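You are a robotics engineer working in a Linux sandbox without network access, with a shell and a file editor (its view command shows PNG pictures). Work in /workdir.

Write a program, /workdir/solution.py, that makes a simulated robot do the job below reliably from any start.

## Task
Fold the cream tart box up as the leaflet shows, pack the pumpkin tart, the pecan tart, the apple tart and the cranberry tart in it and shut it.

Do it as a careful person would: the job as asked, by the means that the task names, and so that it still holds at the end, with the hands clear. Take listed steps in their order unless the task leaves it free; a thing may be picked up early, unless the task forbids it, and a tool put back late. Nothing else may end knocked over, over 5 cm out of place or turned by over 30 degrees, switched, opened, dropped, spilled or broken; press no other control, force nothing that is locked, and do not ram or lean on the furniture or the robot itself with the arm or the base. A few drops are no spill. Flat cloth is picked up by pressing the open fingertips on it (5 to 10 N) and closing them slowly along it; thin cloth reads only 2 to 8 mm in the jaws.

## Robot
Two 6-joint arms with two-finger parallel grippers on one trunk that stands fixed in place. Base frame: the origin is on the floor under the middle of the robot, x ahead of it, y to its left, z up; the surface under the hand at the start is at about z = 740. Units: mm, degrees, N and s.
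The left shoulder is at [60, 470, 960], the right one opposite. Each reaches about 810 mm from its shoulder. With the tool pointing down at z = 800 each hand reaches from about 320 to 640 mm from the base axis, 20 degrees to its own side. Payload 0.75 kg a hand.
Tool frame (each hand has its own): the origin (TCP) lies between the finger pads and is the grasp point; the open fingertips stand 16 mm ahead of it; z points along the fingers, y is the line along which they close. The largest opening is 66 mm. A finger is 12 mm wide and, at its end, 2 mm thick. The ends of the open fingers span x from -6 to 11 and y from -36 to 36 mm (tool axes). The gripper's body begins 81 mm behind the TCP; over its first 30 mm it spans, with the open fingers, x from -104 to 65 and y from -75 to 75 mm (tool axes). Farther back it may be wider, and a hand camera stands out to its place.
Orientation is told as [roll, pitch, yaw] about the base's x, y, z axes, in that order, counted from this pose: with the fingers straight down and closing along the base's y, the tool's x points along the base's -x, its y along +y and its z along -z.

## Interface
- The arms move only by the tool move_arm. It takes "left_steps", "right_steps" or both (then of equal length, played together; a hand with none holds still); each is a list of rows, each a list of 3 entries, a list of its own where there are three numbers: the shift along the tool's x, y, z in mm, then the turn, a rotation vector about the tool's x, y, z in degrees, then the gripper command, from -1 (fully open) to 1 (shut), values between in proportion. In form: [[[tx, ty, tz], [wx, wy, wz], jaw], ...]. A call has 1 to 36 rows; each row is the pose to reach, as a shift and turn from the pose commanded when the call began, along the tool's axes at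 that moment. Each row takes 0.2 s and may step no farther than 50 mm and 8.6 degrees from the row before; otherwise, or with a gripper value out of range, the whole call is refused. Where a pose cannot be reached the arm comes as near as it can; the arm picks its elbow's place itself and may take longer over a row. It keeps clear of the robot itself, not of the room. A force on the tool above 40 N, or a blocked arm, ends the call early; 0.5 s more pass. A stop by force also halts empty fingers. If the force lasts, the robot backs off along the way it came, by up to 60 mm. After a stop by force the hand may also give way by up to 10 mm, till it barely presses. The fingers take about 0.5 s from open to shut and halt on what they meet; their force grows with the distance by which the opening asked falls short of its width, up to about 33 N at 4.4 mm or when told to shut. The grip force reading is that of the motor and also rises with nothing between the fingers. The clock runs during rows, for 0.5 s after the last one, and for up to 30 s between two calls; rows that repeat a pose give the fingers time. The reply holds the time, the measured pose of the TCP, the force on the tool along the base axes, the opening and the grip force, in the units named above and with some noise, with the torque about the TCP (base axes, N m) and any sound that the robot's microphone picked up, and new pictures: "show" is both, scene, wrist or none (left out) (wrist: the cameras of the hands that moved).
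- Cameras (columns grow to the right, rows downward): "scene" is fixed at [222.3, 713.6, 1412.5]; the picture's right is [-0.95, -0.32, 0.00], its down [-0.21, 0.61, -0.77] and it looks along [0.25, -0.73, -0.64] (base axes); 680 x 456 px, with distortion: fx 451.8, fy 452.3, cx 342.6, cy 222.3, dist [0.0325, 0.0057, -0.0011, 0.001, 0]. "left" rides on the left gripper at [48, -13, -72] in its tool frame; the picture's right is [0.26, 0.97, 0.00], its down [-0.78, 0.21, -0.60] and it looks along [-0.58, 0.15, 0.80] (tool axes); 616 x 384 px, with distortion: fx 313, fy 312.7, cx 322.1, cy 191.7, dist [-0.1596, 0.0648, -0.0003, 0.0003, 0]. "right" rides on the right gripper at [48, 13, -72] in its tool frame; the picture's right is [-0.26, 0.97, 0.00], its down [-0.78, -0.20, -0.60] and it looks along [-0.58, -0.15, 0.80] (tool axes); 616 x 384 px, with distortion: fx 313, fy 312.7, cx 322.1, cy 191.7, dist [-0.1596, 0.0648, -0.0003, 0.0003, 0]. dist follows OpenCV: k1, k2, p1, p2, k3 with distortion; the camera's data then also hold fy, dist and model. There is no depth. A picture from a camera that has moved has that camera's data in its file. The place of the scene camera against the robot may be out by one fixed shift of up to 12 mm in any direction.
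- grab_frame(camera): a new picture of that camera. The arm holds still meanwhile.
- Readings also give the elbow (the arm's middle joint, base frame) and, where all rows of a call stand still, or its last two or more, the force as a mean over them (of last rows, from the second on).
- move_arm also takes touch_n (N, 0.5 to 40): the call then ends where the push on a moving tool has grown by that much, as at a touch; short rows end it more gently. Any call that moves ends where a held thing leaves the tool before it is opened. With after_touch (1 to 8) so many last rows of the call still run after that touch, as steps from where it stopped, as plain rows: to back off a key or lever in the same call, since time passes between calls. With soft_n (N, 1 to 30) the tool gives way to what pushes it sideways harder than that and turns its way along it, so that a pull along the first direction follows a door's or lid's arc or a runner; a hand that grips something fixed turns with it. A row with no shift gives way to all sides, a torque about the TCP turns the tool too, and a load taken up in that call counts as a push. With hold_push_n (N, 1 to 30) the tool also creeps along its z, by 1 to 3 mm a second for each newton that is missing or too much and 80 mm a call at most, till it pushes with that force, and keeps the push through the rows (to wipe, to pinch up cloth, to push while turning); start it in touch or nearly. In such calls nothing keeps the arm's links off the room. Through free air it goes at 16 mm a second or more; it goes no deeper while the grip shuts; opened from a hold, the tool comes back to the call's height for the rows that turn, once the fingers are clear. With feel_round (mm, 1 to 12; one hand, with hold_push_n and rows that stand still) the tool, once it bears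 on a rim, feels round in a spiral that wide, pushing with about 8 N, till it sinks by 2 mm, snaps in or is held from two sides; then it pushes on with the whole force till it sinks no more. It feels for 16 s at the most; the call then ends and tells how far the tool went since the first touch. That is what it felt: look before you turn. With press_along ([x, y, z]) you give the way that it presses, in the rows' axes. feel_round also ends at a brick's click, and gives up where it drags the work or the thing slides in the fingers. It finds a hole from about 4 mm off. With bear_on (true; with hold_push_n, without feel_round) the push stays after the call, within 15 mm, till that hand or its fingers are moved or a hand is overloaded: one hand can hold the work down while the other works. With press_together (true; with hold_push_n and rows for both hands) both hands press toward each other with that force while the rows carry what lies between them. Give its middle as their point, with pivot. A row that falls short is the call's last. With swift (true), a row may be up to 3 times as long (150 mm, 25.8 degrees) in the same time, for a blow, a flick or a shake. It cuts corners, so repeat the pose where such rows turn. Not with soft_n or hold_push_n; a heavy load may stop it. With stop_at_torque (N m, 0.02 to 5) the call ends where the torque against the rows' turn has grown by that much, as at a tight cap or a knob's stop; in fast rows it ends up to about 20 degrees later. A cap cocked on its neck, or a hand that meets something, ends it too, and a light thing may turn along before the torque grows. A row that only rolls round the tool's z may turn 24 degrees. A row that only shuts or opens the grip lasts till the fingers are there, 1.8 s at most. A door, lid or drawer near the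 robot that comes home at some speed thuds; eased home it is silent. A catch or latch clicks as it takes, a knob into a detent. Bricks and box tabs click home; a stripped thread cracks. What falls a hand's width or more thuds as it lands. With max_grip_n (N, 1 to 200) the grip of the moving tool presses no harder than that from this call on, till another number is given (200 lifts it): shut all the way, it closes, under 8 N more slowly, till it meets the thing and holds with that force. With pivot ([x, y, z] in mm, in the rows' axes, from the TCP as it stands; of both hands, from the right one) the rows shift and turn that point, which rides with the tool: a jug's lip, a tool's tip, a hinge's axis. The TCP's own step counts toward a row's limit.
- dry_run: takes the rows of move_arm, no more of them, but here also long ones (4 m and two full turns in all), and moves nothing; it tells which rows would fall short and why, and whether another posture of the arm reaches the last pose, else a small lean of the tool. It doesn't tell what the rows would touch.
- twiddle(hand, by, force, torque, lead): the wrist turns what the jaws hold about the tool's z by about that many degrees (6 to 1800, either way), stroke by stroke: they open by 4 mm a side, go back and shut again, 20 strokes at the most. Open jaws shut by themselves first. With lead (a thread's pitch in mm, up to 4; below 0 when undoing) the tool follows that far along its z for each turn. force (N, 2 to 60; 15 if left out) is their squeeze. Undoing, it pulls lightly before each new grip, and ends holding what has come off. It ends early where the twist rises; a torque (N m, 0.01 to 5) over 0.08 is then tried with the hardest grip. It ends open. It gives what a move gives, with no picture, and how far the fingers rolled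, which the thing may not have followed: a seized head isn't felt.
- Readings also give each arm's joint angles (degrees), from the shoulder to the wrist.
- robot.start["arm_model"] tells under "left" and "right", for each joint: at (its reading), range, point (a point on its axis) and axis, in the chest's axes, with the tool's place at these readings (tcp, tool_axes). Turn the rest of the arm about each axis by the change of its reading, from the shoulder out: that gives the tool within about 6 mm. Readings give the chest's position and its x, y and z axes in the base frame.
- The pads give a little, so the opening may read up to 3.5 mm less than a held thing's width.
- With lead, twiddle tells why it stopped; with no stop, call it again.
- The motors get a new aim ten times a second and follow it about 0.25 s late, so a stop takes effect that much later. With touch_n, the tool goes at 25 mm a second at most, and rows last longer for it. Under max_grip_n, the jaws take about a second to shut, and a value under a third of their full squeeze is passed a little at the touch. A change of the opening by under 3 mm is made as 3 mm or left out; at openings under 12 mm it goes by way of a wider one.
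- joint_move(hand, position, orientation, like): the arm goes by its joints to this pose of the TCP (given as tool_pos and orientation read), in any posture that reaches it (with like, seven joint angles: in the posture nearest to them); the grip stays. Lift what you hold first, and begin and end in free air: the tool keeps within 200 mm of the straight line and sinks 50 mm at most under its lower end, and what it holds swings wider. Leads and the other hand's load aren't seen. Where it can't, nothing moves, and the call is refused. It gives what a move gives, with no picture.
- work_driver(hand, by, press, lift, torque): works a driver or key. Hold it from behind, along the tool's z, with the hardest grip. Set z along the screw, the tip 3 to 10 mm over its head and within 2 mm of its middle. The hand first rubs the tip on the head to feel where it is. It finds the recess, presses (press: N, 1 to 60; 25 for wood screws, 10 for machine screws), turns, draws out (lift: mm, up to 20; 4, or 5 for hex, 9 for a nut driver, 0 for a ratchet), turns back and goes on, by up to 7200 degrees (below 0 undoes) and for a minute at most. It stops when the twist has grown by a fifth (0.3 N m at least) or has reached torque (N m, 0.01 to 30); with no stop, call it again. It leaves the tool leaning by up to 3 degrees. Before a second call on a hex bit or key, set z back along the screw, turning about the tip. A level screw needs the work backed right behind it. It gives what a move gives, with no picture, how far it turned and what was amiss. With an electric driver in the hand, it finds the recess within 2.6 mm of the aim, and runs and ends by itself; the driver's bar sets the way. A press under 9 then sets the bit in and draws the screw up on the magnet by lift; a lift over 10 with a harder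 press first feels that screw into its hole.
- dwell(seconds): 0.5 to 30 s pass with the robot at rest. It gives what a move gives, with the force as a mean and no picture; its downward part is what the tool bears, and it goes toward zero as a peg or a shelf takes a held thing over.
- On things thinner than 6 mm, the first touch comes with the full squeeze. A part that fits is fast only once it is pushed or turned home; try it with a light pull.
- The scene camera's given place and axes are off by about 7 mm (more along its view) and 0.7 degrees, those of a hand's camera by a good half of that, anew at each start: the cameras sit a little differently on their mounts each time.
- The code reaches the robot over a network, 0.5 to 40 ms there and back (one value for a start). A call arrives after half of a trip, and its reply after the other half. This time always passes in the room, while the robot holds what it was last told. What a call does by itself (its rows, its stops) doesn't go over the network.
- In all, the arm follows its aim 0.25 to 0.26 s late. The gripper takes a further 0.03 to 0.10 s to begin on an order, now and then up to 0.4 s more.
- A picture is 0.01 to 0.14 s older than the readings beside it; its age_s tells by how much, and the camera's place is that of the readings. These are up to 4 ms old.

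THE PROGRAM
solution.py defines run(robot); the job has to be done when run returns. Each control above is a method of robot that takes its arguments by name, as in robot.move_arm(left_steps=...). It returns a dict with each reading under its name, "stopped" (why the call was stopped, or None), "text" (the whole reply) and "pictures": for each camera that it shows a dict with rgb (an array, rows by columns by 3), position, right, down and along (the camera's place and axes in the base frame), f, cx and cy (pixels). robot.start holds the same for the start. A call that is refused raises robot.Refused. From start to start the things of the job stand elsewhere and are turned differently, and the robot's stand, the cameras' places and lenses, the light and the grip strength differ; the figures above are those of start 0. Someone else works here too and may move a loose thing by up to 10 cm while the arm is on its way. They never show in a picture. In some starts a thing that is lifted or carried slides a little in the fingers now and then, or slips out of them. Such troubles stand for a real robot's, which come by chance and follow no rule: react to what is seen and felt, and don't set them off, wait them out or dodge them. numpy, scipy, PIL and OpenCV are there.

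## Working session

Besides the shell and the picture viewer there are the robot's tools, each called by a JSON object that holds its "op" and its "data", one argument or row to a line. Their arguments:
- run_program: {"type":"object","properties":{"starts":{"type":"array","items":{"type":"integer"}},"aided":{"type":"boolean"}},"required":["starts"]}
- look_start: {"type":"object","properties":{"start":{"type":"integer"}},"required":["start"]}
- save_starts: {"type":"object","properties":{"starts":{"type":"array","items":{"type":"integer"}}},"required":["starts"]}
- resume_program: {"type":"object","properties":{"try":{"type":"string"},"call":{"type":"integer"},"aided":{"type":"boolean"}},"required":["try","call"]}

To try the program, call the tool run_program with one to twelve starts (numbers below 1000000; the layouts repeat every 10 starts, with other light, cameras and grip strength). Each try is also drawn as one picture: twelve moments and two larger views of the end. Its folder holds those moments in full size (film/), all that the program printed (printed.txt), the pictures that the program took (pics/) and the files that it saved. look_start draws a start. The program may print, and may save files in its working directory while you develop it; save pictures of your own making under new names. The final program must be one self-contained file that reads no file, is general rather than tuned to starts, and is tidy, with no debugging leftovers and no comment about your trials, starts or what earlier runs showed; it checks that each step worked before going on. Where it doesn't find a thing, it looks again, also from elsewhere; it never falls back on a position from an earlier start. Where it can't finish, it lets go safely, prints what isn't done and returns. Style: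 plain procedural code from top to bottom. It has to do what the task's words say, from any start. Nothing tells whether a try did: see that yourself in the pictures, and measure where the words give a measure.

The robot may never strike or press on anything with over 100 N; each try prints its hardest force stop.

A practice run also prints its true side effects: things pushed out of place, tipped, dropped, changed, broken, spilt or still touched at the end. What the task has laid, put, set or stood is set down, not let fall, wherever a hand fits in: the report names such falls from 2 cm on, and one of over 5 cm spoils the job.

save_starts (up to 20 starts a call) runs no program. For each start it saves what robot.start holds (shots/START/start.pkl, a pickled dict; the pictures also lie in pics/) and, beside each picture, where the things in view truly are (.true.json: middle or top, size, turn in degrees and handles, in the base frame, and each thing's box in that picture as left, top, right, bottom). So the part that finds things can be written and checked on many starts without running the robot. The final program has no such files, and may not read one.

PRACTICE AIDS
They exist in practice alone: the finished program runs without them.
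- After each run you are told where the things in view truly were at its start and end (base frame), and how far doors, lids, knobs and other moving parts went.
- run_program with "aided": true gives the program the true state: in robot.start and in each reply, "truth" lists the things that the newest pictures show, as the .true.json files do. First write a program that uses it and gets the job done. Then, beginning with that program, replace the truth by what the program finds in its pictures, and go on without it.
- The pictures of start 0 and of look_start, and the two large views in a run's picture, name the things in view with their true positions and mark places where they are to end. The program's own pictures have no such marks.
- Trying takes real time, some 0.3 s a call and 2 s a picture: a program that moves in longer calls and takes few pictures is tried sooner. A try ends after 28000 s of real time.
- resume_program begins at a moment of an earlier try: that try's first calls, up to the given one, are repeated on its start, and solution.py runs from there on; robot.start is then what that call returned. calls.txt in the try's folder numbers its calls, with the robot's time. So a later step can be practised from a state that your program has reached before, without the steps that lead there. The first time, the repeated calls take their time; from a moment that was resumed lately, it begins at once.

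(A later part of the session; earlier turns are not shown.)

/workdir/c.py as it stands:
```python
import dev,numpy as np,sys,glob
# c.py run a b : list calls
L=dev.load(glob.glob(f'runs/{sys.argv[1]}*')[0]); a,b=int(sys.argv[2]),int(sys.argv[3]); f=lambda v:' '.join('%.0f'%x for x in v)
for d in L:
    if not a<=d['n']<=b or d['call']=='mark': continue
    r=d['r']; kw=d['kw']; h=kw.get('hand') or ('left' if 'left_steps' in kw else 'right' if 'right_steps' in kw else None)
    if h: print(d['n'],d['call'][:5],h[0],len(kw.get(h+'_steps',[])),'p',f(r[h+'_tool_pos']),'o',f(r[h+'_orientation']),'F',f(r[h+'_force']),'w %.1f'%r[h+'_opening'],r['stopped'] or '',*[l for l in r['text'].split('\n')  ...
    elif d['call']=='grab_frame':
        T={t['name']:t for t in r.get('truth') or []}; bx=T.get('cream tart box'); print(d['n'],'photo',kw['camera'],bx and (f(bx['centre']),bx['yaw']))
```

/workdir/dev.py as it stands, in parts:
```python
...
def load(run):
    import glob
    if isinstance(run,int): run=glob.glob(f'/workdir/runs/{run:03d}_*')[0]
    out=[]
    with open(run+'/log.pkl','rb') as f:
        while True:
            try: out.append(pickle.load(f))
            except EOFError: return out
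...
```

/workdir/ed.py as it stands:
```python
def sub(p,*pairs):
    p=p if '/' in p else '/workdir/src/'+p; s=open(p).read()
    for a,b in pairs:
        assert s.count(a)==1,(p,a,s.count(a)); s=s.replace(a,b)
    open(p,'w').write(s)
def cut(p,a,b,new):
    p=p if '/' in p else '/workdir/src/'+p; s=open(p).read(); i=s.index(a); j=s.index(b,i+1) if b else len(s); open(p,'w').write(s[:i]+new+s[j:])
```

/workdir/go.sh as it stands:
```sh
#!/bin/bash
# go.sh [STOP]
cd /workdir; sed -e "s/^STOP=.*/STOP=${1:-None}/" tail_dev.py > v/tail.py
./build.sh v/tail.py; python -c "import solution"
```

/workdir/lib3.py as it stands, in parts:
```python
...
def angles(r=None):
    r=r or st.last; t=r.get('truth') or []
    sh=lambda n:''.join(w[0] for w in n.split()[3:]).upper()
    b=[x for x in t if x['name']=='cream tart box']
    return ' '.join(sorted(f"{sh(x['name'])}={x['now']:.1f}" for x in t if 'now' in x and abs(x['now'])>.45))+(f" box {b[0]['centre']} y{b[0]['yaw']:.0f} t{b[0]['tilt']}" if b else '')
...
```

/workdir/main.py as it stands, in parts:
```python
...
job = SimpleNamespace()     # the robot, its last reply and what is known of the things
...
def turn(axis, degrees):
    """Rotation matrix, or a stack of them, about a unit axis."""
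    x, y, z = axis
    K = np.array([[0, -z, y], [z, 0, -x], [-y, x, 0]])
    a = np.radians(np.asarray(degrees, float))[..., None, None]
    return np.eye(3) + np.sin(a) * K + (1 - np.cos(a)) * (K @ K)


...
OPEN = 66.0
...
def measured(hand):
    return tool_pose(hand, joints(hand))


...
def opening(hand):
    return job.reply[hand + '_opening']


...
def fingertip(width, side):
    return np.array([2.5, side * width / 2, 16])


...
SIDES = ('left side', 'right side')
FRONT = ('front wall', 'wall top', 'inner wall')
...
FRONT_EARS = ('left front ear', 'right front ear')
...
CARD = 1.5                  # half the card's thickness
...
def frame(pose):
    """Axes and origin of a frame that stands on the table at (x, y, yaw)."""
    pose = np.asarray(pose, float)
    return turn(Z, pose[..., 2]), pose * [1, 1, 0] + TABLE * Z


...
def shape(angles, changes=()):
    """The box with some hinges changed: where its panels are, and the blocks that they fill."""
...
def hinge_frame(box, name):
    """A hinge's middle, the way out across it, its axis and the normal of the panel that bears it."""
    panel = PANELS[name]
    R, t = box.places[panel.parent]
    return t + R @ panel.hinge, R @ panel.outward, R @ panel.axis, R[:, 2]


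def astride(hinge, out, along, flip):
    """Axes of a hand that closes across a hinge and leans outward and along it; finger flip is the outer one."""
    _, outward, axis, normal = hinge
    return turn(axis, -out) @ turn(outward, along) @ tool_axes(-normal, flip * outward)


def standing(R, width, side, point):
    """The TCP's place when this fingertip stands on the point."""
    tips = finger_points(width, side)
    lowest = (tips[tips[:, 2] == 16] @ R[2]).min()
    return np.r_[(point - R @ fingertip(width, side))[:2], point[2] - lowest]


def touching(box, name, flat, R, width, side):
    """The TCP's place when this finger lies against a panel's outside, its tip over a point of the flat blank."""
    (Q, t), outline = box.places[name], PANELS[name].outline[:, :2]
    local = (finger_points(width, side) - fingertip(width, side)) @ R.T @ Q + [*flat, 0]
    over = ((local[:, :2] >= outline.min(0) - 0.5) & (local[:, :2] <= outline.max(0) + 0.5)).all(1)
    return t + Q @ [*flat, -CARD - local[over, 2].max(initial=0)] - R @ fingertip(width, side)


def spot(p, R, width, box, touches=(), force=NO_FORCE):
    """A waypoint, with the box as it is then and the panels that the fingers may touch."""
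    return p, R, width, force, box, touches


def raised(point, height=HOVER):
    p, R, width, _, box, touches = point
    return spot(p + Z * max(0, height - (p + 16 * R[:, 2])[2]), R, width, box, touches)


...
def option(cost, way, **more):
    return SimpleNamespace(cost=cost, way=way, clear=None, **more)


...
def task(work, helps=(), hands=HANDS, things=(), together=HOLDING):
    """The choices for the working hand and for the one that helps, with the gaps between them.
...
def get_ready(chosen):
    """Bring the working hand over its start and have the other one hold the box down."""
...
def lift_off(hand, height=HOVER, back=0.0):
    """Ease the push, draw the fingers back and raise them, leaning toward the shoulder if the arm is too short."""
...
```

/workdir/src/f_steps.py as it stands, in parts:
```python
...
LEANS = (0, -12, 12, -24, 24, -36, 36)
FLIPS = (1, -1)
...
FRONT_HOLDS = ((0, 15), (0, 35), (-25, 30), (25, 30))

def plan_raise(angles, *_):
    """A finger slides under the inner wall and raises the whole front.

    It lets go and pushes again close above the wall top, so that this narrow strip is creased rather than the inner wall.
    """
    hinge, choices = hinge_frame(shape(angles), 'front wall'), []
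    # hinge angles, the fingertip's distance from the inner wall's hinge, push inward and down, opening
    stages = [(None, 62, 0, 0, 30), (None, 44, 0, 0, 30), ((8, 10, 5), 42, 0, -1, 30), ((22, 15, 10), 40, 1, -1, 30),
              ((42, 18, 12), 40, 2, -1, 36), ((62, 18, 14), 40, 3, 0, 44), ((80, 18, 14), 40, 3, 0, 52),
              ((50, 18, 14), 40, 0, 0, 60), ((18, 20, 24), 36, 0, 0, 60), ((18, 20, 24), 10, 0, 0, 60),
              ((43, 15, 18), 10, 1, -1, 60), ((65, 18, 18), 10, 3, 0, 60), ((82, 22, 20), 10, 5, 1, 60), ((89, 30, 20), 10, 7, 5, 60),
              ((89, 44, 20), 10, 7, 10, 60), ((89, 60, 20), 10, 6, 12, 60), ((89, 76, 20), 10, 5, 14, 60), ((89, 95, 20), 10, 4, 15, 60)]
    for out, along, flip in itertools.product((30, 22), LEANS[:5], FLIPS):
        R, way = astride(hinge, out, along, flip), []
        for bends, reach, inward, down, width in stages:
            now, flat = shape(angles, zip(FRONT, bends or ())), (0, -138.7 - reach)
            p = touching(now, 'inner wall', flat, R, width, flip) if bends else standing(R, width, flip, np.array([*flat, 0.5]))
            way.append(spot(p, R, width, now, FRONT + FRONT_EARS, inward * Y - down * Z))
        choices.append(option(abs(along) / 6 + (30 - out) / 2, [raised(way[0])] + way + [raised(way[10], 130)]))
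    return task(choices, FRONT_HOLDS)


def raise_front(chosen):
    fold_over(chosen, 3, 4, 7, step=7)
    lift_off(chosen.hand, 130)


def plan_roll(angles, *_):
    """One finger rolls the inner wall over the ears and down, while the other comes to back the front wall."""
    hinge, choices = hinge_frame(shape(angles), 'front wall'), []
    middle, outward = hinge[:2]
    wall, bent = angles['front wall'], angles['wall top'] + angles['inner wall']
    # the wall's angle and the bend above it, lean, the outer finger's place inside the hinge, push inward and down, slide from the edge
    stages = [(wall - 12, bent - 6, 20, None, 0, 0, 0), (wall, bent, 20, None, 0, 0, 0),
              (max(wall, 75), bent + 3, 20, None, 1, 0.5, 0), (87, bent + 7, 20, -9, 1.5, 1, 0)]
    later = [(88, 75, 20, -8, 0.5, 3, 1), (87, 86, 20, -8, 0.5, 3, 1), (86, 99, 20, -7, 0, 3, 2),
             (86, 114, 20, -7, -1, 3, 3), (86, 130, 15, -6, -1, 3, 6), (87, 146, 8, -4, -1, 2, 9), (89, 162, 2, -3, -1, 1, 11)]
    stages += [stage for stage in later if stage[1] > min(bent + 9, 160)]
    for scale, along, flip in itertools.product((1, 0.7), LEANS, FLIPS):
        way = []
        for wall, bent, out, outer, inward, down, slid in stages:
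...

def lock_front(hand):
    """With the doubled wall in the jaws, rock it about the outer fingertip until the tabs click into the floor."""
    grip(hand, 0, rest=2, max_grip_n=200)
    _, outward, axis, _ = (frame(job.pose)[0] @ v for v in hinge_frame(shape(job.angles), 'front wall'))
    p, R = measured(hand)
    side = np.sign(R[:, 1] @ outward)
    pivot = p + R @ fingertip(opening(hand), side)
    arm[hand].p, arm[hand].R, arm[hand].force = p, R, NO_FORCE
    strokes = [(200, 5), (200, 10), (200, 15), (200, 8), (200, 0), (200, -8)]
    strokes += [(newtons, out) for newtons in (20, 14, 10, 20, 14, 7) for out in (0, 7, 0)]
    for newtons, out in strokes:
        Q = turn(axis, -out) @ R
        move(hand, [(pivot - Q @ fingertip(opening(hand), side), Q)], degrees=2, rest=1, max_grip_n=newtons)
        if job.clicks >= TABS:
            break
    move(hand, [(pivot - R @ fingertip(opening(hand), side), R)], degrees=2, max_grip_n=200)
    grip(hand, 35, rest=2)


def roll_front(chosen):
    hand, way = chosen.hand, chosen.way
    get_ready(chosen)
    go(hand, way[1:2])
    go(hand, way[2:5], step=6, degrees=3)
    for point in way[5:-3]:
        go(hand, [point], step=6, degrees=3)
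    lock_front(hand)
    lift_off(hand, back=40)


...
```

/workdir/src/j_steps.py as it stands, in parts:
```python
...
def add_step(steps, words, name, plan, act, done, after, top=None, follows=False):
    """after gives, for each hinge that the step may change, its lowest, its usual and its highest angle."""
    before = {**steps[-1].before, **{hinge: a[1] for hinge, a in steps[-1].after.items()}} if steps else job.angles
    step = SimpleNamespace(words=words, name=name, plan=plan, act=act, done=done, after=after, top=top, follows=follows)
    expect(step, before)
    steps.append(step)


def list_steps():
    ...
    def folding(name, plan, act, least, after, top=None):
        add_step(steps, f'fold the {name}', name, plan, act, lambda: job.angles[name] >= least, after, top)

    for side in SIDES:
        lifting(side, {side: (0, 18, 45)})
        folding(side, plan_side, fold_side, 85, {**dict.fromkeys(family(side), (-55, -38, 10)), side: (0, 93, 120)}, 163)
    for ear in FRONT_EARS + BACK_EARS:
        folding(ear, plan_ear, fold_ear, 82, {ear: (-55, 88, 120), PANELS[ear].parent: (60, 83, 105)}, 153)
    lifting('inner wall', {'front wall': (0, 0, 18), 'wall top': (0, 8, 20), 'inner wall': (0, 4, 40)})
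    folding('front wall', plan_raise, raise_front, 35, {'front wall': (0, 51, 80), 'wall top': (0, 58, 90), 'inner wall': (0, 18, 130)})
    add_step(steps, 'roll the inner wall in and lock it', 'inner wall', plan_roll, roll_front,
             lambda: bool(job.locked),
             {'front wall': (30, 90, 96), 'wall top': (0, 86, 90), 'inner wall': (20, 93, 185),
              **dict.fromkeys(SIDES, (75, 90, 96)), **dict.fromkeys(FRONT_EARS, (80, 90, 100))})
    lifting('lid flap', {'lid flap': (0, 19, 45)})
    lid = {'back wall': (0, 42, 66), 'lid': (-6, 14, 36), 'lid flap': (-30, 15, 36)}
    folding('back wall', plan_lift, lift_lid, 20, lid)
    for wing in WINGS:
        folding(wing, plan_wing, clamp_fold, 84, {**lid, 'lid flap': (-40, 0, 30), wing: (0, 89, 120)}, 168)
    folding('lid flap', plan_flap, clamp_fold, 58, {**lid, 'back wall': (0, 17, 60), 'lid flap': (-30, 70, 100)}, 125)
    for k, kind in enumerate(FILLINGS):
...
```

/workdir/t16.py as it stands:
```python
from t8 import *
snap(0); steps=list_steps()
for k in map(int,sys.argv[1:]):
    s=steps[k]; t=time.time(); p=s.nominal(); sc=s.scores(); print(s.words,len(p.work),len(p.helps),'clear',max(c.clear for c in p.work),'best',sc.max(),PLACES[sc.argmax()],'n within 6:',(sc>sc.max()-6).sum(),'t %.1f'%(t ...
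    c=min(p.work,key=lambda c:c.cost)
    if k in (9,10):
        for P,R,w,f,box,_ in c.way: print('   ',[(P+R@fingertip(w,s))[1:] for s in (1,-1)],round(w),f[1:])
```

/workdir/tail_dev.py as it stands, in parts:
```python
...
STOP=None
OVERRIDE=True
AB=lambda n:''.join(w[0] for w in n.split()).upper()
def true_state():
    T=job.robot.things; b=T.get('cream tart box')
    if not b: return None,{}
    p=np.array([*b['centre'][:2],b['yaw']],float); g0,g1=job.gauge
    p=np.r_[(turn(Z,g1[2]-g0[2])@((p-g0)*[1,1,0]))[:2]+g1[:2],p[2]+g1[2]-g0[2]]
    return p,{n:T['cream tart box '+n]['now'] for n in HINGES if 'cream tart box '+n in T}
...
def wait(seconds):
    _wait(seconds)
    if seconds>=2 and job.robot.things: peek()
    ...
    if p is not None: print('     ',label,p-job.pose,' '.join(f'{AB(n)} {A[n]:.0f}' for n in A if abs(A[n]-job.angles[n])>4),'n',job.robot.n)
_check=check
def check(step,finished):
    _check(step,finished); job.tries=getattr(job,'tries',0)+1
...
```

```bash
cd /workdir && cat > v/e1.py <<'EOF'
from ed import sub,cut
cut('f_steps.py','def plan_raise','def lock_front','''def plan_raise(angles, *_):
    """A finger slides under the inner wall and raises the whole front.

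    It lets go, pushes again close above the wall top and draws that narrow strip over, so that it takes its crease.
    """
    hinge, choices = hinge_frame(shape(angles), 'front wall'), []
    # hinge angles, the fingertip's distance from the inner wall's hinge, push inward and down, opening
    stages = [(None, 62, 0, 0, 30), (None, 44, 0, 0, 30), ((8, 10, 5), 42, 0, -1, 30), ((22, 15, 10), 40, 1, -1, 30),
              ((42, 18, 12), 40, 2, -1, 36), ((62, 18, 14), 40, 3, 0, 44), ((80, 18, 14), 40, 3, 0, 52),
              ((50, 18, 14), 40, 0, 0, 60), ((18, 20, 24), 36, 0, 0, 60), ((18, 20, 24), 13, 0, 0, 60),
              ((43, 15, 18), 13, 1, -1, 60), ((65, 18, 18), 13, 3, 0, 60), ((82, 22, 20), 13, 5, 1, 60), ((91, 30, 22), 13, 8, 4, 60),
              ((91, 46, 24), 13, 8, 10, 60), ((78, 66, 24), 13, 3, 14, 60), ((60, 86, 24), 13, 0, 16, 60), ((43, 104, 24), 13, -1, 16, 60),
              ((27, 122, 24), 13, -1, 16, 60), ((32, 90, 18), 13, 0, 0, 60), ((34, 45, 18), 13, 0, 0, 60)]
    for out, along, flip in itertools.product((30, 22), LEANS[:5], FLIPS):
        R, way = astride(hinge, out, along, flip), []
        for bends, reach, inward, down, width in stages:
            now, flat = shape(angles, zip(FRONT, bends or ())), (0, -138.7 - reach)
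            p = touching(now, 'inner wall', flat, R, width, flip) if bends else standing(R, width, flip, np.array([*flat, 0.5]))
            way.append(spot(p, R, width, now, FRONT + FRONT_EARS, inward * Y - down * Z))
        choices.append(option(abs(along) / 6 + (30 - out) / 2, [raised(way[0])] + way + [raised(way[-1], 130)]))
    return task(choices, FRONT_HOLDS)


def raise_front(chosen):
    hand, way = chosen.hand, chosen.way
    get_ready(chosen)
    go(hand, [raised(way[1], 16)], step=30)
    go(hand, way[1:3], step=6, rest=1)
    go(hand, way[3:-3], step=7, rest=2)
    wait(4)
    go(hand, way[-3:-1], step=8, newtons=8)
    lift_off(hand, 130)


def plan_roll(angles, *_):
    """The outer finger stands the front wall up and backs it; the inner one rolls the inner wall over the ears and down."""
    hinge, choices = hinge_frame(shape(angles), 'front wall'), []
    middle, outward = hinge[:2]
    start, sprung = angles['front wall'], angles['wall top'] + angles['inner wall']
    # the bend above the wall, lean, push inward and down
    stages = [(75, 30, 3, 1), (88, 26, 2, 4), (101, 22, 1, 5), (116, 20, 0, 5), (131, 15, -1, 5), (147, 8, -1, 4), (163, 2, -1, 3)]
    for scale, along, flip in itertools.product((1, 0.8), LEANS, FLIPS):
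        way = []
        for wall, out, inward in zip(np.linspace(start, 89, 4), (14, 20, 27, 33), (0, 2.5, 4, 4.5)):
            R, now = astride(hinge, out * scale, along, flip), shape(angles, {'front wall': wall})
            way.append(spot(touching(now, 'front wall', (0, -122), R, OPEN, flip), R, OPEN, now, FRONT + FRONT_EARS, -inward * outward))
        way.insert(0, spot(way[0][0] + 12 * outward, *way[0][1:3], *way[0][4:]))
        for bent, out, inward, down in (stage for stage in stages if stage[0] > min(sprung - 5, 150)):
            top, flat = min(bent - 18, 95), (0, -174)
            R, now = astride(hinge, out * scale, along, flip), shape(angles, zip(FRONT, (88, top, bent - top)))
            Q, t = now.places['inner wall']
            width = np.clip(((middle - t - Q @ [*flat, -CARD]) @ outward + 3.5) / abs(R[:, 1] @ outward), 12, OPEN)
            way.append(spot(touching(now, 'inner wall', flat, R, width, -flip), R, width, now, FRONT + FRONT_EARS, -inward * outward - down * Z))
        p = way[-1][0]
        rocked = [spot(p + (R - Q) @ fingertip(width, flip), Q, width, now, FRONT + FRONT_EARS) for Q in turn(hinge[2], [-15, 8]) @ R]
        choices.append(option(abs(along) / 6 + (1 - scale) * 30, [raised(way[0], 130)] + way + rocked + [raised(way[-1])]))
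    return task(choices, FRONT_HOLDS)


''')
sub('f_steps.py',('''    go(hand, way[1:2])
    go(hand, way[2:5], step=6, degrees=3)
    for point in way[5:-3]:
''','''    go(hand, way[1:2], step=15)
    go(hand, way[2:6], step=6, degrees=3)
    for point in way[6:-3]:
'''))
sub('j_steps.py',("""    folding('front wall', plan_raise, raise_front, 35, {'front wall': (0, 51, 80), 'wall top': (0, 58, 90), 'inner wall': (0, 18, 130)})
""","""    add_step(steps, 'fold the front wall', 'front wall', plan_raise, raise_front,
             lambda: job.angles['front wall'] > 22 and job.angles['wall top'] + job.angles['inner wall'] > 66,
             {'front wall': (0, 42, 80), 'wall top': (0, 68, 90), 'inner wall': (0, 18, 130)})
"""),("{'front wall': (30, 90, 96), 'wall top': (0, 86, 90)","{'front wall': (20, 90, 96), 'wall top': (0, 86, 90)"))
sub('/workdir/tail_dev.py',("OVERRIDE=True\n","OVERRIDE=True\nTRACE=()\n"),("_check=check\n","""_go=go
def go(hand,way,**o):
    if job.robot.tag not in TRACE or hand==job.holder: return _go(hand,way,**o)
    for pt in way:
        _go(hand,[pt],**o); tag=job.robot.tag; job.robot.tag='peek'; job.robot.grab_frame(camera='scene'); job.robot.tag=tag; p,A=true_state()
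        Q,t=frame(p if p is not None else job.pose); P,R=measured(hand); w=opening(hand)
        tips=sorted([((P+R@fingertip(w,s)-t)@Q)[1:] for s in (1,-1)],key=lambda v:v[0]); want=sorted([(pt[0]+pt[1]@fingertip(pt[2],s))[1:] for s in (1,-1)],key=lambda v:v[0])
        print('      tips',*[np.round(v).astype(int) for v in tips],'want',*[np.round(v).astype(int) for v in want],'F',np.round(job.reply[hand+'_force']@Q)[1:].astype(int),' '.join(f'{AB(n)} {A[n]:.0f}' for n in FRONT+SIDES+FRONT_EARS if n in A),job.robot.n)
_check=check
"""))
EOF
python v/e1.py 2>&1 || PYTHONPATH=. python v/e1.py; sed -i "s/^TRACE=.*/TRACE=('s9','s10')/" tail_dev.py; ./go.sh 11; python t16.py 9 10
```

```text
fold the front wall 20 153 clear 18.0 best 10.871857166290283 [460.  25.  18.] n within 6: 135 t 1.8
    [array([-201.,   82.]), array([-175.,   98.])] 30 [0. 0.]
    [array([-201.,    2.]), array([-175.,   16.])] 30 [0. 0.]
    [array([-183.,    2.]), array([-157.,   16.])] 30 [0. 0.]
    [array([-179.,   21.]), array([-153.,   36.])] 30 [0. 1.]
    [array([-164.,   51.]), array([-138.,   66.])] 30 [1. 1.]
    [array([-136.,   79.]), array([-105.,   97.])] 36 [2. 1.]
    [array([-105.,   93.]), array([-67., 115.])] 44 [3. 0.]
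    [array([-76.,  96.]), array([-31., 122.])] 52 [3. 0.]
    [array([-124.,   86.]), array([-72., 116.])] 60 [0. 0.]
    [array([-153.,   52.]), array([-101.,   82.])] 60 [0. 0.]
    [array([-142.,   32.]), array([-90.,  62.])] 60 [0. 0.]
    [array([-127.,   54.]), array([-75.,  84.])] 60 [1. 1.]
    [array([-103.,   67.]), array([-51.,  97.])] 60 [3. 0.]
    [array([-81.,  70.]), array([-29., 100.])] 60 [ 5. -1.]
    [array([-68.,  67.]), array([-16.,  97.])] 60 [ 8. -4.]
    [array([-64.,  63.]), array([-12.,  93.])] 60 [  8. -10.]
    [array([-75.,  60.]), array([-23.,  90.])] 60 [  3. -14.]
    [array([-89.,  54.]), array([-37.,  84.])] 60 [  0. -16.]
    [array([-101.,   44.]), array([-49.,  74.])] 60 [ -1. -16.]
    [array([-109.,   32.]), array([-57.,  62.])] 60 [ -1. -16.]
    [array([-112.,   43.]), array([-61.,  73.])] 60 [0. 0.]
    [array([-125.,   49.]), array([-73.,  79.])] 60 [0. 0.]
    [array([-125.,  115.]), array([-73., 145.])] 60 [0. 0.]
roll the inner wall in and lock it 28 213 clear 18.0 best 10.829481601715088 [380. -50.  -6.] n within 6: 267 t 2.2
    [array([-129.,  122.]), array([-65., 138.])] 66 [0. 0.]
    [array([-129.,   22.]), array([-65.,  38.])] 66 [0. 0.]
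    [array([-117.,   22.]), array([-53.,  38.])] 66 [-0.  0.]
    [array([-106.,   34.]), array([-44.,  56.])] 66 [ 2. -0.]
    [array([-95.,  40.]), array([-36.,  70.])] 66 [ 4. -0.]
    [array([-84.,  42.]), array([-28.,  78.])] 66 [ 4. -0.]
    [array([-85.,  38.]), array([-42.,  59.])] 47 [ 2. -4.]
    [array([-85.,  32.]), array([-42.,  49.])] 46 [ 1. -5.]
    [array([-85.,  24.]), array([-44.,  39.])] 43 [-0. -5.]
    [array([-85.,  21.]), array([-49.,  31.])] 38 [-1. -5.]
    [array([-85.,  20.]), array([-56.,  24.])] 30 [-1. -4.]
    [array([-85.,  19.]), array([-64.,  19.])] 21 [-1. -3.]
    [array([-85.,  19.]), array([-65.,  25.])] 21 [0. 0.]
    [array([-85.,  19.]), array([-64.,  16.])] 21 [0. 0.]
    [array([-85.,  90.]), array([-64.,  90.])] 21 [0. 0.]
```

{"op": "resume_program", "data": {
  "try": "075_start2",
  "call": 379,
  "aided": true
}}

```text
start 2: the program ran to its end; ended at 841 s after 158 calls; force stops 0; side effects: none; picture: runs/076_start2/film.png
truly, at the start (base frame, mm): cream tart box middle [482.0, 13.0, 741.0], turned 14.0 degrees; pumpkin tart middle [403.0, -270.0, 762.0], turned -68.0 degrees; cream tart box inside top [482.0, 15.0, 743.0], turned 14.0 degrees; pecan tart middle [436.0, -350.0, 762.0], turned -28.0 degrees; apple tart middle [492.0, -234.0, 762.0], turned 12.0 degrees; cranberry tart middle [524.0, -313.0, 762.0], turned 52.0 degrees; serving board middle [464.0, -292.0, 746.0], turned -68.0 degrees; cream tart box left side middle [379.0, -14.0, 741.0], turned to -0.0 degrees (shut 90.0, open 0.0); cream tart box left back ear middle [352.0, 90.0, 741.0], turned to 0.0 degrees (shut 90.0, open 0.0); cream tart box inner wall middle [523.0, -146.0, 741.0], turned to -0.0 degrees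 (shut 90.0, open 0.0); cream tart box left front ear middle [405.0, -118.0, 741.0], turned to -0.0 degrees (shut 90.0, open 0.0); cream tart box wall top middle [516.0, -119.0, 741.0], turned to -0.0 degrees (shut 90.0, open 0.0); cream tart box left lid wing middle [336.0, 195.0, 741.0], turned to 0.0 degrees (shut 90.0, open 0.0); cream tart box back wall middle [456.0, 117.0, 741.0], turned to -0.0 degrees (shut 90.0, open 0.0); cream tart box front wall middle [509.0, -91.0, 741.0], turned to -0.0 degrees (shut 90.0, open 0.0); cream tart box lid middle [430.0, 216.0, 741.0], turned to 0.0 degrees (shut 90.0, open 0.0)
truly, at the end (base frame, mm): cream tart box middle [377.0, -41.0, 742.0], turned 8.0 degrees; pumpkin tart middle [403.0, -270.0, 762.0], turned -68.0 degrees; cream tart box inside top [377.0, -39.0, 743.0], turned 8.0 degrees; pecan tart middle [436.0, -350.0, 762.0], turned -28.0 degrees; apple tart middle [492.0, -234.0, 762.0], turned 12.0 degrees; cranberry tart middle [524.0, -313.0, 762.0], turned 52.0 degrees; cream tart box wall top middle [387.0, -118.0, 793.0], turned to 80.6 degrees (shut 90.0, open 0.0); cream tart box left side middle [296.0, -51.0, 767.0], turned to 89.6 degrees (shut 90.0, open 0.0); cream tart box inner wall middle [387.0, -115.0, 768.0], turned to 98.4 degrees (shut 90.0, open 0.0); cream tart box front wall middle [388.0, -122.0, 767.0], turned to 89.5 degrees (shut 90.0, open 0.0); cream tart box left back ear middle [314.0, 30.0, 767.0], turned to 89.0 degrees (shut 90.0, open 0.0); cream tart box right side middle [458.0, -30.0, 767.0], turned to 89.8 degrees (shut 90.0, open 0.0); cream tart box right back ear middle [419.0, 44.0, 767.0], turned to 89.5 degrees (shut 90.0, open 0.0); cream tart box back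 wall middle [363.0, 66.0, 742.0], turned to -0.2 degrees (shut 90.0, open 0.0); cream tart box lid middle [349.0, 167.0, 741.0], turned to 0.1 degrees (shut 90.0, open 0.0); cream tart box lid flap middle [336.0, 263.0, 742.0], turned to 0.0 degrees (shut 90.0, open 0.0)
truly, parts that move: cream tart box left side turns from 90 (shut) to 0 (open) degrees: -0 at the start, -0 to 158.6 on the way, 89.6 at the end; cream tart box left back ear turns from 90 (shut) to 0 (open) degrees: 0 at the start, -71 to 155.6 on the way, 89 at the end; cream tart box inner wall turns from 90 (shut) to 0 (open) degrees: -0 at the start, -0 to 110 on the way, 98.4 at the end; cream tart box left front ear turns from 90 (shut) to 0 (open) degrees: -0 at the start, -71.1 to 154.4 on the way, 89.6 at the end; cream tart box wall top turns from 90 (shut) to 0 (open) degrees: -0 at the start, -0 to 111.6 on the way, 80.6 at the end; cream tart box left lid wing turns from 90 (shut) to 0 (open) degrees: 0 at the start, 0 to 0.1 on the way, 0.1 at the end; cream tart box back wall turns from 90 (shut) to 0 (open) degrees: -0 at the start, -0.7 to 0.2 on the way, -0.2 at the end; cream tart box front wall turns from 90 (shut) to 0 (open) degrees: -0 at the start, -0.7 to 95.6 on the way, 89.5 at the end
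```

```bash
cd /workdir && cat runs/076_start2/out.txt | cut -c1-170
```

```text
resumed /workdir/runs/075_start2/marks.pkl step9 379 off 0.40
9 fold the front wall n 379 t 639
   hand right cost 2.0 clear 18 posture 0 n 379
      tips [-199   10] [-173   25] want [-201    9] [-175   24] F [-1  2] FW 0 WT 4 IW 18 LS 80 RS 82 LFE 83 RFE 86 390
      tips [-199    2] [-173   17] want [-201    2] [-175   17] F [-2  2] FW -0 WT 4 IW 16 LS 80 RS 82 LFE 83 RFE 86 392
      tips [-182    2] [-156   17] want [-183    2] [-157   17] F [-4  3] FW -0 WT 4 IW 16 LS 80 RS 82 LFE 83 RFE 86 394
      tips [-177   22] [-151   37] want [-179   21] [-153   36] F [ 1 -3] FW 3 WT 8 IW 19 LS 80 RS 82 LFE 83 RFE 86 396
      tips [-162   50] [-136   65] want [-163   51] [-138   66] F [ 0 -4] FW 14 WT 13 IW 27 LS 80 RS 82 LFE 83 RFE 86 398
      tips [-136   77] [-104   96] want [-137   79] [-105   97] F [-6  1] FW 33 WT 17 IW 32 LS 80 RS 82 LFE 83 RFE 86 400
      tips [-104   93] [-65 115] want [-106   93] [-68 115] F [-6  0] FW 55 WT 16 IW 32 LS 80 RS 82 LFE 83 RFE 86 402
      tips [-74  96] [-29 122] want [-77  96] [-32 122] F [-8  1] FW 75 WT 15 IW 30 LS 80 RS 82 LFE 86 RFE 87 404
      tips [-122   85] [-71 114] want [-124   86] [-72 116] F [ 6 -3] FW 51 WT 10 IW 22 LS 80 RS 82 LFE 86 RFE 87 406
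      tips [-152   52] [-99  82] want [-153   52] [-101   82] F [ 5 -2] FW 35 WT 8 IW 19 LS 80 RS 82 LFE 86 RFE 87 408
      tips [-141   31] [-88  62] want [-142   32] [-90  62] F [-4  2] FW 35 WT 8 IW 19 LS 80 RS 82 LFE 86 RFE 87 410
      tips [-125   54] [-72  84] want [-127   54] [-75  84] F [-2 -2] FW 45 WT 8 IW 19 LS 80 RS 82 LFE 86 RFE 87 412
      tips [-102   66] [-49  97] want [-104   67] [-52  97] F [-5  1] FW 68 WT 8 IW 19 LS 80 RS 82 LFE 86 RFE 87 414
      tips [-80  70] [-26 101] want [-82  70] [-30 100] F [-6  1] FW 87 WT 8 IW 19 LS 80 RS 82 LFE 89 RFE 89 416
      tips [-67  68] [-15  98] want [-69  68] [-17  98] F [-7  3] FW 94 WT 17 IW 27 LS 79 RS 81 LFE 117 RFE 124 418
      tips [-63  66] [-12  96] want [-65  64] [-13  94] F [-7  6] FW 96 WT 22 IW 32 LS 78 RS 80 LFE 125 RFE 136 420
      tips [-68  67] [-18  97] want [-75  61] [-23  91] F [ 5 11] FW 91 WT 22 IW 34 LS 78 RS 80 LFE 94 RFE 93 422
      tips [-87  59] [-36  89] want [-90  55] [-38  85] F [ 0 15] FW 66 WT 60 IW 34 LS 78 RS 80 LFE 86 RFE 88 424
      tips [-98  53] [-47  83] want [-101   45] [-49  75] F [-3 19] FW 52 WT 78 IW 26 LS 81 RS 80 LFE 81 RFE 88 426
      tips [-118   24] [-64  53] want [-109   33] [-57  63] F [-4  6] FW 10 WT 112 IW 28 LS 83 RS 81 LFE 88 RFE 88 428
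      hold [-0.3 -1.1  0.7] FW 8 WT 112 IW 28 n 430
      tips [-115   45] [-62  75] want [-113   44] [-61  74] F [ 4 -2] FW 32 WT 79 IW 22 LS 83 RS 81 LFE 87 RFE 88 432
      tips [-125   49] [-73  79] want [-126   49] [-74  79] F [ 5 -3] FW 32 WT 64 IW 20 LS 83 RS 81 LFE 87 RFE 88 434
   look 2 [383.3 132.9 -17. ] err [ 1.   0.9 -0.7] FW 34/32 WT 66/64 IW 15/20 LS 83/83 LFE 83/87! n 447
10 roll the inner wall in and lock it n 447 t 710
   carry [383.3 132.9 -17. ] [380. -50.   6.] n 447
      tips [ 3 36] [ 3 33] want [ 0 35] [ 0 32] F [-1  0] FW 32 WT 64 IW 20 LS 83 RS 81 LFE 87 RFE 88 453
   look 2 [379.9 -48.8   6.7] err [-0.3  1.1  0. ] LFE 87/87 n 467
   hand right cost 0.0 clear 18 posture 0 n 467
      tips [-131   14] [-68  30] want [-134   14] [-69  30] F [0 2] FW 32 WT 64 IW 20 LS 83 RS 81 LFE 87 RFE 88 479
      tips [-120   14] [-56  30] want [-122   14] [-57  30] F [-2  1] FW 32 WT 64 IW 20 LS 83 RS 81 LFE 87 RFE 88 481
      tips [-107   30] [-45  52] want [-110   30] [-48  53] F [ 2 -3] FW 54 WT 64 IW 20 LS 83 RS 81 LFE 87 RFE 88 483
      tips [-93  38] [-34  68] want [-97  39] [-38  69] F [ 1 -4] FW 72 WT 64 IW 20 LS 83 RS 81 LFE 87 RFE 88 485
      tips [-82  41] [-26  77] want [-84  42] [-28  78] F [-2 -2] FW 89 WT 59 IW 19 LS 83 RS 82 LFE 95 RFE 98 487
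      tips [-83  38] [-41  59] want [-85  38] [-42  59] F [-2  2] FW 87 WT 68 IW 22 LS 85 RS 85 LFE 93 RFE 93 489
      tips [-85  33] [-41  50] want [-85  32] [-42  49] F [-2  4] FW 86 WT 74 IW 28 LS 87 RS 87 LFE 91 RFE 91 491
      tips [-83  26] [-41  42] want [-85  24] [-44  39] F [-3  7] FW 88 WT 70 IW 44 LS 87 RS 87 LFE 92 RFE 91 493
      tips [-84  23] [-46  33] want [-85  21] [-49  31] F [0 2] FW 87 WT 75 IW 56 LS 87 RS 88 LFE 89 RFE 89 495
      tips [-83  19] [-53  23] want [-85  20] [-56  24] F [1 2] FW 88 WT 86 IW 63 LS 89 RS 89 LFE 90 RFE 89 497
      tips [-81  19] [-60  20] want [-85  19] [-64  19] F [-2  5] FW 89 WT 95 IW 65 LS 90 RS 90 LFE 90 RFE 90 499
      rolled [ 1.  -2.   1.1] FW 89 WT 95 IW 65 LS 90 RS 90 n 500
      clicks 2 n 524
   look 2 [379.2 -49.2   6.8] err [ 0.1  1.7 -0.8] FW 91/90 WT 88/81 IW 90/98 LS 89/90 LFE 81/90! RS 89/90 RFE 92/90 n 537
calls 537 robot s 840.9 real s 435 cpu 33 04:26:15
```

```bash
cd /workdir && python c.py 076 498 526 | cut -c1-150; python c.py 075_start5 549 562 | cut -c1-150; python c.py 073_start5 630 648 | cut -c1-150
```

```text
498 move_ r 3 p 390 -114 779 o 6 2 1 F -3 -2 5 w 20.9 
499 photo scene ('378 -40 742', 8.0)
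500 photo scene ('378 -40 742', 8.0)
501 move_ r 3 p 390 -114 778 o 6 3 1 F -3 -2 5 w 20.0 
502 move_ r 4 p 392 -116 780 o 11 2 1 F 3 4 1 w 19.4 
503 move_ r 4 p 394 -118 782 o 16 2 1 F 3 4 -1 w 18.9 
504 move_ r 4 p 396 -120 783 o 20 2 0 F 3 3 -1 w 18.7 
505 move_ r 5 p 394 -118 783 o 14 2 1 F -3 -4 6 w 18.3 
506 move_ r 5 p 391 -114 782 o 6 2 1 F -5 -5 9 w 18.5 
507 move_ r 5 p 389 -112 779 o -2 2 1 F -4 -6 9 w 20.2 
508 move_ r 5 p 392 -114 782 o 6 2 1 F 2 2 3 w 15.8 
509 move_ r 5 p 395 -118 783 o 13 2 1 F 3 4 0 w 11.9 
510 move_ r 5 p 392 -117 781 o 6 2 1 F -3 -4 8 w 11.2 
511 move_ r 2 p 392 -117 781 o 6 2 1 F -0 0 11 w 11.2 
512 move_ r 5 p 394 -119 782 o 13 2 1 F 3 4 -0 w 11.4 
513 move_ r 5 p 391 -119 780 o 6 2 1 F -5 -5 8 w 10.6 
514 move_ r 2 p 391 -119 780 o 6 2 1 F -4 -3 7 w 10.3 
515 move_ r 5 p 394 -120 781 o 13 2 1 F 4 4 -1 w 11.0 
516 move_ r 5 p 392 -119 779 o 6 2 1 F -4 -5 8 w 10.3 
517 move_ r 2 p 392 -120 779 o 6 2 1 F -3 -3 6 w 9.7 
518 move_ r 5 p 394 -121 780 o 13 2 1 F 5 4 -0 w 10.1 
519 move_ r 5 p 391 -120 778 o 6 3 1 F -4 -4 4 w 8.6 
520 move_ r 2 p 391 -120 778 o 6 3 1 F 1 0 8 w 8.8 
521 move_ r 5 p 393 -122 779 o 13 2 1 F 5 4 -2 w 10.3 
522 move_ r 5 p 390 -120 777 o 6 2 1 F -4 -3 3 w 8.8  heard: click, click
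523 move_ r 1 p 390 -120 777 o 6 3 1 F 1 2 3 w 8.6 
524 move_ r 3 p 390 -120 777 o 6 2 1 F 2 1 -0 w 34.5 
525 move_ r 4 p 389 -121 847 o 6 3 1 F 0 1 -2 w 34.5 
526 move_ l 2 p 380 -11 782 o 41 7 -178 F -0 -1 -3 w 0.0 
549 move_ r 3 p 306 29 784 o -7 3 175 F -2 -2 5 w 29.9 
550 move_ r 2 p 307 26 782 o -1 3 175 F -2 -2 4 w 20.6 
551 photo scene ('318 99 741', -7.0)
552 move_ r 3 p 307 26 782 o -0 3 174 F -1 -2 9 w 17.2 
553 move_ r 4 p 306 23 782 o -5 2 175 F 2 6 -2 w 14.6 
554 move_ r 4 p 304 21 782 o -10 3 175 F 4 6 -2 w 12.8 
555 move_ r 4 p 303 20 782 o -15 2 175 F 4 8 -1 w 13.3 
556 move_ r 5 p 304 20 783 o -8 2 175 F -3 -7 3 w 10.7 
557 move_ r 5 p 306 21 783 o -0 3 175 F -4 -7 3 w 9.2 
558 move_ r 5 p 307 23 783 o 7 3 174 F -4 -8 2 w 8.8  heard: click, click
559 move_ r 4 p 306 21 782 o -0 3 175 F 4 6 -1 w 8.5 
560 move_ r 3 p 305 22 782 o -1 3 175 F 3 7 -2 w 35.5 
561 move_ r 3 p 305 18 844 o -1 3 174 F 1 -0 -2 w 35.5 
562 move_ l 2 p 334 141 763 o -42 3 -3 F -2 0 -3 w 0.0 
630 move_ r 3 p 318 93 793 o 8 -27 0 F -2 -6 7 w 29.6 
631 move_ r 2 p 319 90 790 o 2 -28 3 F -1 -1 4 w 19.0 stopped in row 2 (right hand): the held thing left the tool; the commanded pose is now the measu
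632 photo scene ('318 160 741', 3.0)
633 move_ r 3 p 320 90 790 o 2 -28 3 F 0 -0 2 w 16.8 
634 move_ r 4 p 319 88 790 o 8 -27 1 F 1 6 -1 w 14.5 
635 move_ r 4 p 318 86 789 o 13 -27 -0 F 2 7 1 w 12.9 
636 move_ r 4 p 317 86 789 o 18 -27 -1 F 3 9 -0 w 13.6 
637 move_ r 5 p 317 87 790 o 11 -27 0 F -2 -7 4 w 12.2 
638 move_ r 5 p 319 89 791 o 3 -27 2 F -3 -8 4 w 11.6 
639 move_ r 5 p 321 91 793 o -6 -28 4 F -3 -8 6 w 8.7 
640 move_ r 5 p 320 88 791 o 2 -28 4 F 4 12 0 w 8.7 
641 move_ r 5 p 318 86 790 o 9 -27 2 F 2 6 -4 w 10.2 
642 move_ r 5 p 319 87 790 o 2 -28 3 F -2 -8 5 w 8.8 
643 move_ r 2 p 319 87 790 o 2 -28 3 F 4 10 2 w 8.8 
644 move_ r 5 p 317 86 789 o 9 -27 2 F 2 8 -1 w 10.5 
645 move_ r 5 p 319 88 790 o 2 -28 3 F -2 -7 4 w 9.0  heard: click, click
646 move_ r 1 p 319 88 790 o 2 -28 3 F 2 8 1 w 8.7 
647 move_ r 3 p 317 85 785 o 2 -27 3 F 2 6 -2 w 34.7 
648 move_ r 3 p 303 85 847 o 2 -27 2 F 0 0 -3 w 34.7 
```

```bash
cd /workdir && python - <<'EOF'
import dev,glob
for run,a,b in (('076',496,524),('075_start5',549,560),('073_start5',630,646)):
    L=dev.load(glob.glob(f'runs/{run}*')[0])
    for d in L:
        if a<=d['n']<=b and d['call']=='move_arm':
            r=d['r']; print(d['n'],'t %.1f'%r['time_s'],d['kw'].get('max_grip_n'),round(d['kw']['right_steps'][-1][2],2),r['right_opening'],r['right_finger_force'],r['right_wrist_torque'],r['right_orientation'][0],r['left_force'])
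EOF
```

```text
496 t 788.2 None 0.1 30.1 1.1 [0.03, 0.01, 0.0] 11.6 [0.0, -0.1, 0.7]
498 t 789.5 None 0.37 20.9 2.8 [0.18, -0.04, -0.03] 6.0 [-0.5, 0.2, 0.3]
501 t 790.8 200 1.0 20.0 19.8 [0.24, -0.19, -0.05] 5.7 [-0.5, 0.6, 0.5]
502 t 792.1 200 1.0 19.4 18.7 [-0.25, 0.14, 0.07] 10.8 [0.7, 0.3, 0.3]
503 t 793.5 200 1.0 18.9 17.9 [-0.24, 0.05, 0.05] 15.5 [-0.5, 0.1, 0.3]
504 t 794.8 200 1.0 18.7 16.7 [-0.18, 0.07, 0.1] 20.4 [-0.7, 1.0, 0.8]
505 t 796.3 200 1.0 18.3 16.2 [0.26, -0.01, -0.02] 14.0 [-0.8, 0.3, 0.6]
506 t 797.8 200 1.0 18.5 16.1 [0.37, 0.01, 0.06] 6.0 [-0.1, 0.3, -0.5]
507 t 799.4 200 1.0 20.2 20.5 [0.66, -0.03, 0.02] -1.8 [0.4, 0.2, 1.0]
508 t 801.4 20 1.0 15.8 20.8 [-0.02, -0.02, 0.0] 5.9 [-0.6, -0.2, 0.6]
509 t 802.9 20 1.0 11.9 16.8 [-0.34, -0.02, 0.06] 13.1 [-0.8, 0.3, 1.1]
510 t 804.4 20 1.0 11.2 15.3 [0.22, -0.06, 0.02] 6.2 [-0.8, 0.7, -0.8]
511 t 805.4 14 1.0 11.2 12.7 [-0.03, 0.25, 0.04] 6.1 [-0.8, 0.8, -0.3]
512 t 806.9 14 1.0 11.4 12.2 [-0.28, -0.04, 0.04] 12.9 [-0.5, -0.4, 0.7]
513 t 808.4 14 1.0 10.6 10.7 [0.07, 0.08, 0.0] 6.0 [0.1, -0.4, 0.0]
514 t 809.3 10 1.0 10.3 11.2 [0.01, 0.05, -0.01] 6.0 [0.9, -0.1, 0.4]
515 t 811.3 10 1.0 11.0 10.8 [-0.25, 0.01, 0.03] 12.8 [-0.3, 0.3, 1.2]
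516 t 812.9 10 1.0 10.3 8.9 [0.08, -0.02, 0.0] 6.1 [0.5, -0.1, -0.5]
517 t 813.8 20 1.0 9.7 21.4 [0.08, -0.08, -0.03] 5.9 [-0.8, 0.1, 0.2]
518 t 815.3 20 1.0 10.1 21.1 [-0.79, -0.17, 0.08] 12.9 [-1.8, -0.2, 5.4]
519 t 816.8 20 1.0 8.6 21.1 [-0.07, -0.09, -0.03] 5.6 [-0.3, 0.0, 0.3]
520 t 817.8 14 1.0 8.8 12.8 [-0.22, 0.15, 0.02] 5.6 [-0.1, 0.1, 1.2]
521 t 819.3 14 1.0 10.3 12.7 [-0.47, 0.02, 0.03] 12.7 [-1.1, 0.2, 1.7]
522 t 821.3 14 1.0 8.8 11.6 [0.02, -0.06, -0.04] 5.5 [0.2, -0.1, 0.5]
523 t 822.5 200 1.0 8.6 20.6 [-0.16, 0.14, 0.02] 5.6 [-0.4, 0.9, 0.3]
524 t 823.9 None -0.06 34.5 0.1 [-0.06, 0.04, 0.03] 5.6 [-0.4, -0.5, -0.8]
549 t 889.6 None 0.11 29.9 1.8 [0.21, -0.04, -0.01] -7.0 [2.0, -2.6, 16.6]
550 t 890.6 None 0.39 20.6 2.2 [0.19, -0.04, 0.01] -0.9 [1.6, -1.0, 17.1]
552 t 891.7 200 1.0 17.2 32.9 [0.11, 0.09, 0.06] -0.5 [2.2, -2.3, 16.6]
553 t 893.0 200 1.0 14.6 26.5 [-0.11, 0.16, 0.06] -5.3 [1.5, -0.5, 18.6]
554 t 894.3 200 1.0 12.8 20.2 [-0.38, 0.1, 0.03] -10.4 [1.9, -0.4, 17.8]
555 t 895.6 200 1.0 13.3 32.5 [-0.92, 0.14, -0.03] -15.4 [1.7, -1.8, 16.1]
556 t 897.2 200 1.0 10.7 33.1 [-0.09, 0.04, -0.01] -8.3 [0.2, -2.0, 15.5]
557 t 898.7 200 1.0 9.2 32.6 [0.09, 0.05, 0.0] -0.3 [1.7, -2.9, 16.2]
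558 t 900.2 200 1.0 8.8 33.6 [0.61, 0.0, 0.05] 7.4 [0.0, -0.4, 17.9]
559 t 901.5 200 1.0 8.5 32.5 [-0.54, -0.05, 0.0] -0.4 [-0.4, -1.6, 17.9]
560 t 902.9 None -0.06 35.5 0.0 [-0.14, 0.01, 0.02] -0.7 [0.7, -1.3, 19.0]
630 t 942.0 None 0.12 29.6 1.6 [0.2, -0.01, 0.08] 8.5 [1.2, -0.8, 16.9]
631 t 943.2 None 0.39 19.0 3.8 [-0.04, -0.01, 0.02] 1.8 [-0.8, 0.2, 3.5]
633 t 944.6 200 1.0 16.8 32.9 [0.28, -0.06, 0.13] 1.9 [-1.1, 0.2, 1.0]
634 t 945.9 200 1.0 14.5 27.5 [-0.1, 0.1, -0.08] 7.6 [-0.3, 1.3, 0.0]
635 t 947.2 200 1.0 12.9 22.9 [-0.48, 0.13, -0.01] 12.9 [-0.8, 0.6, 2.2]
636 t 948.5 200 1.0 13.6 25.0 [-0.64, 0.02, 0.06] 17.9 [-1.9, 0.4, 4.5]
637 t 950.0 200 1.0 12.2 20.1 [0.03, -0.1, 0.13] 10.9 [-0.6, 0.5, 0.2]
638 t 951.6 200 1.0 11.6 33.3 [0.38, 0.02, 0.11] 2.7 [-1.6, 0.4, 1.0]
639 t 953.1 200 1.0 8.7 33.2 [0.38, -0.09, -0.04] -6.0 [0.2, 1.0, 0.7]
640 t 954.6 20 1.0 8.7 19.9 [-0.33, -0.06, -0.04] 2.1 [-1.5, 0.1, 2.7]
641 t 956.6 20 1.0 10.2 22.1 [-0.31, -0.21, 0.15] 9.3 [-1.2, -1.7, 4.2]
642 t 958.1 20 1.0 8.8 17.4 [-0.06, -0.1, 0.03] 2.0 [-0.5, -0.9, -0.2]
643 t 959.1 14 1.0 8.8 14.2 [-0.21, 0.05, -0.11] 2.2 [-1.4, 0.1, 1.4]
644 t 961.1 14 1.0 10.5 16.0 [-0.47, -0.08, -0.03] 9.4 [-1.4, -0.6, 3.0]
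645 t 963.1 14 1.0 9.0 11.7 [0.05, 0.09, -0.02] 2.1 [-0.1, -0.6, 0.1]
646 t 964.4 200 1.0 8.7 33.5 [-0.24, -0.13, -0.16] 2.1 [0.2, 0.2, 0.6]
```

```bash
cd /workdir && python - <<'EOF'
import dev,glob
L=dev.load(glob.glob('runs/076*')[0])
for d in L:
    if (384<=d['n']<=392 or 470<=d['n']<=496) and d['call']=='move_arm':
        r=d['r']; print(d['n'],list(d['kw'])[0][0],r['left_tool_pos'],r['left_force'],r['right_opening'],r['right_finger_force'],(r['stopped'] or '')[:200])
EOF
```

```text
386 l [363.3, 186.0, 771.1] [2.3, -0.4, 1.2] 65.8 0.1 
387 l [361.8, 187.3, 754.3] [0.0, 0.4, 16.8] 65.8 0.0 
388 r [361.8, 187.3, 754.2] [1.0, -0.4, 16.4] 29.7 0.1 
389 r [361.8, 187.4, 754.2] [1.3, 0.0, 17.5] 29.7 0.2 
391 r [361.8, 187.4, 754.2] [0.7, 0.2, 16.8] 29.9 0.1 
475 l [371.8, 1.5, 766.6] [-2.4, 1.8, 2.1] 65.8 0.0 
476 l [370.6, 2.8, 750.1] [1.4, -1.9, 19.7] 65.8 0.1 
477 r [370.6, 2.8, 750.1] [0.1, -1.6, 18.3] 65.8 0.1 
478 r [370.6, 2.8, 750.2] [1.3, 0.2, 18.0] 65.8 0.1 
480 r [370.6, 2.8, 750.1] [0.3, 0.5, 18.7] 65.8 0.0 
482 r [370.6, 2.8, 750.1] [-0.8, 0.8, 19.0] 66.0 0.8 
484 r [370.6, 2.8, 750.1] [-0.6, 1.0, 18.7] 66.0 0.6 
486 r [370.6, 2.9, 750.1] [-0.9, 1.4, 19.9] 66.0 0.3 
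488 r [370.7, 2.9, 750.1] [-0.3, -0.3, 18.3] 47.3 0.1 
490 r [370.7, 2.9, 750.1] [-0.5, 0.3, 18.3] 47.3 0.0 
492 r [370.7, 2.9, 750.1] [1.6, -0.2, 17.7] 44.7 0.8 
494 r [370.5, 2.8, 750.1] [0.4, -0.5, 3.9] 38.9 0.6 stopped in row 2 (right hand): the held thing left the tool; the commanded pose is now the measured one
496 r [370.7, 3.1, 750.3] [0.0, -0.1, 0.7] 30.1 1.1 stopped in row 3 (right hand): the held thing left the tool; the commanded pose is now the measured one
```

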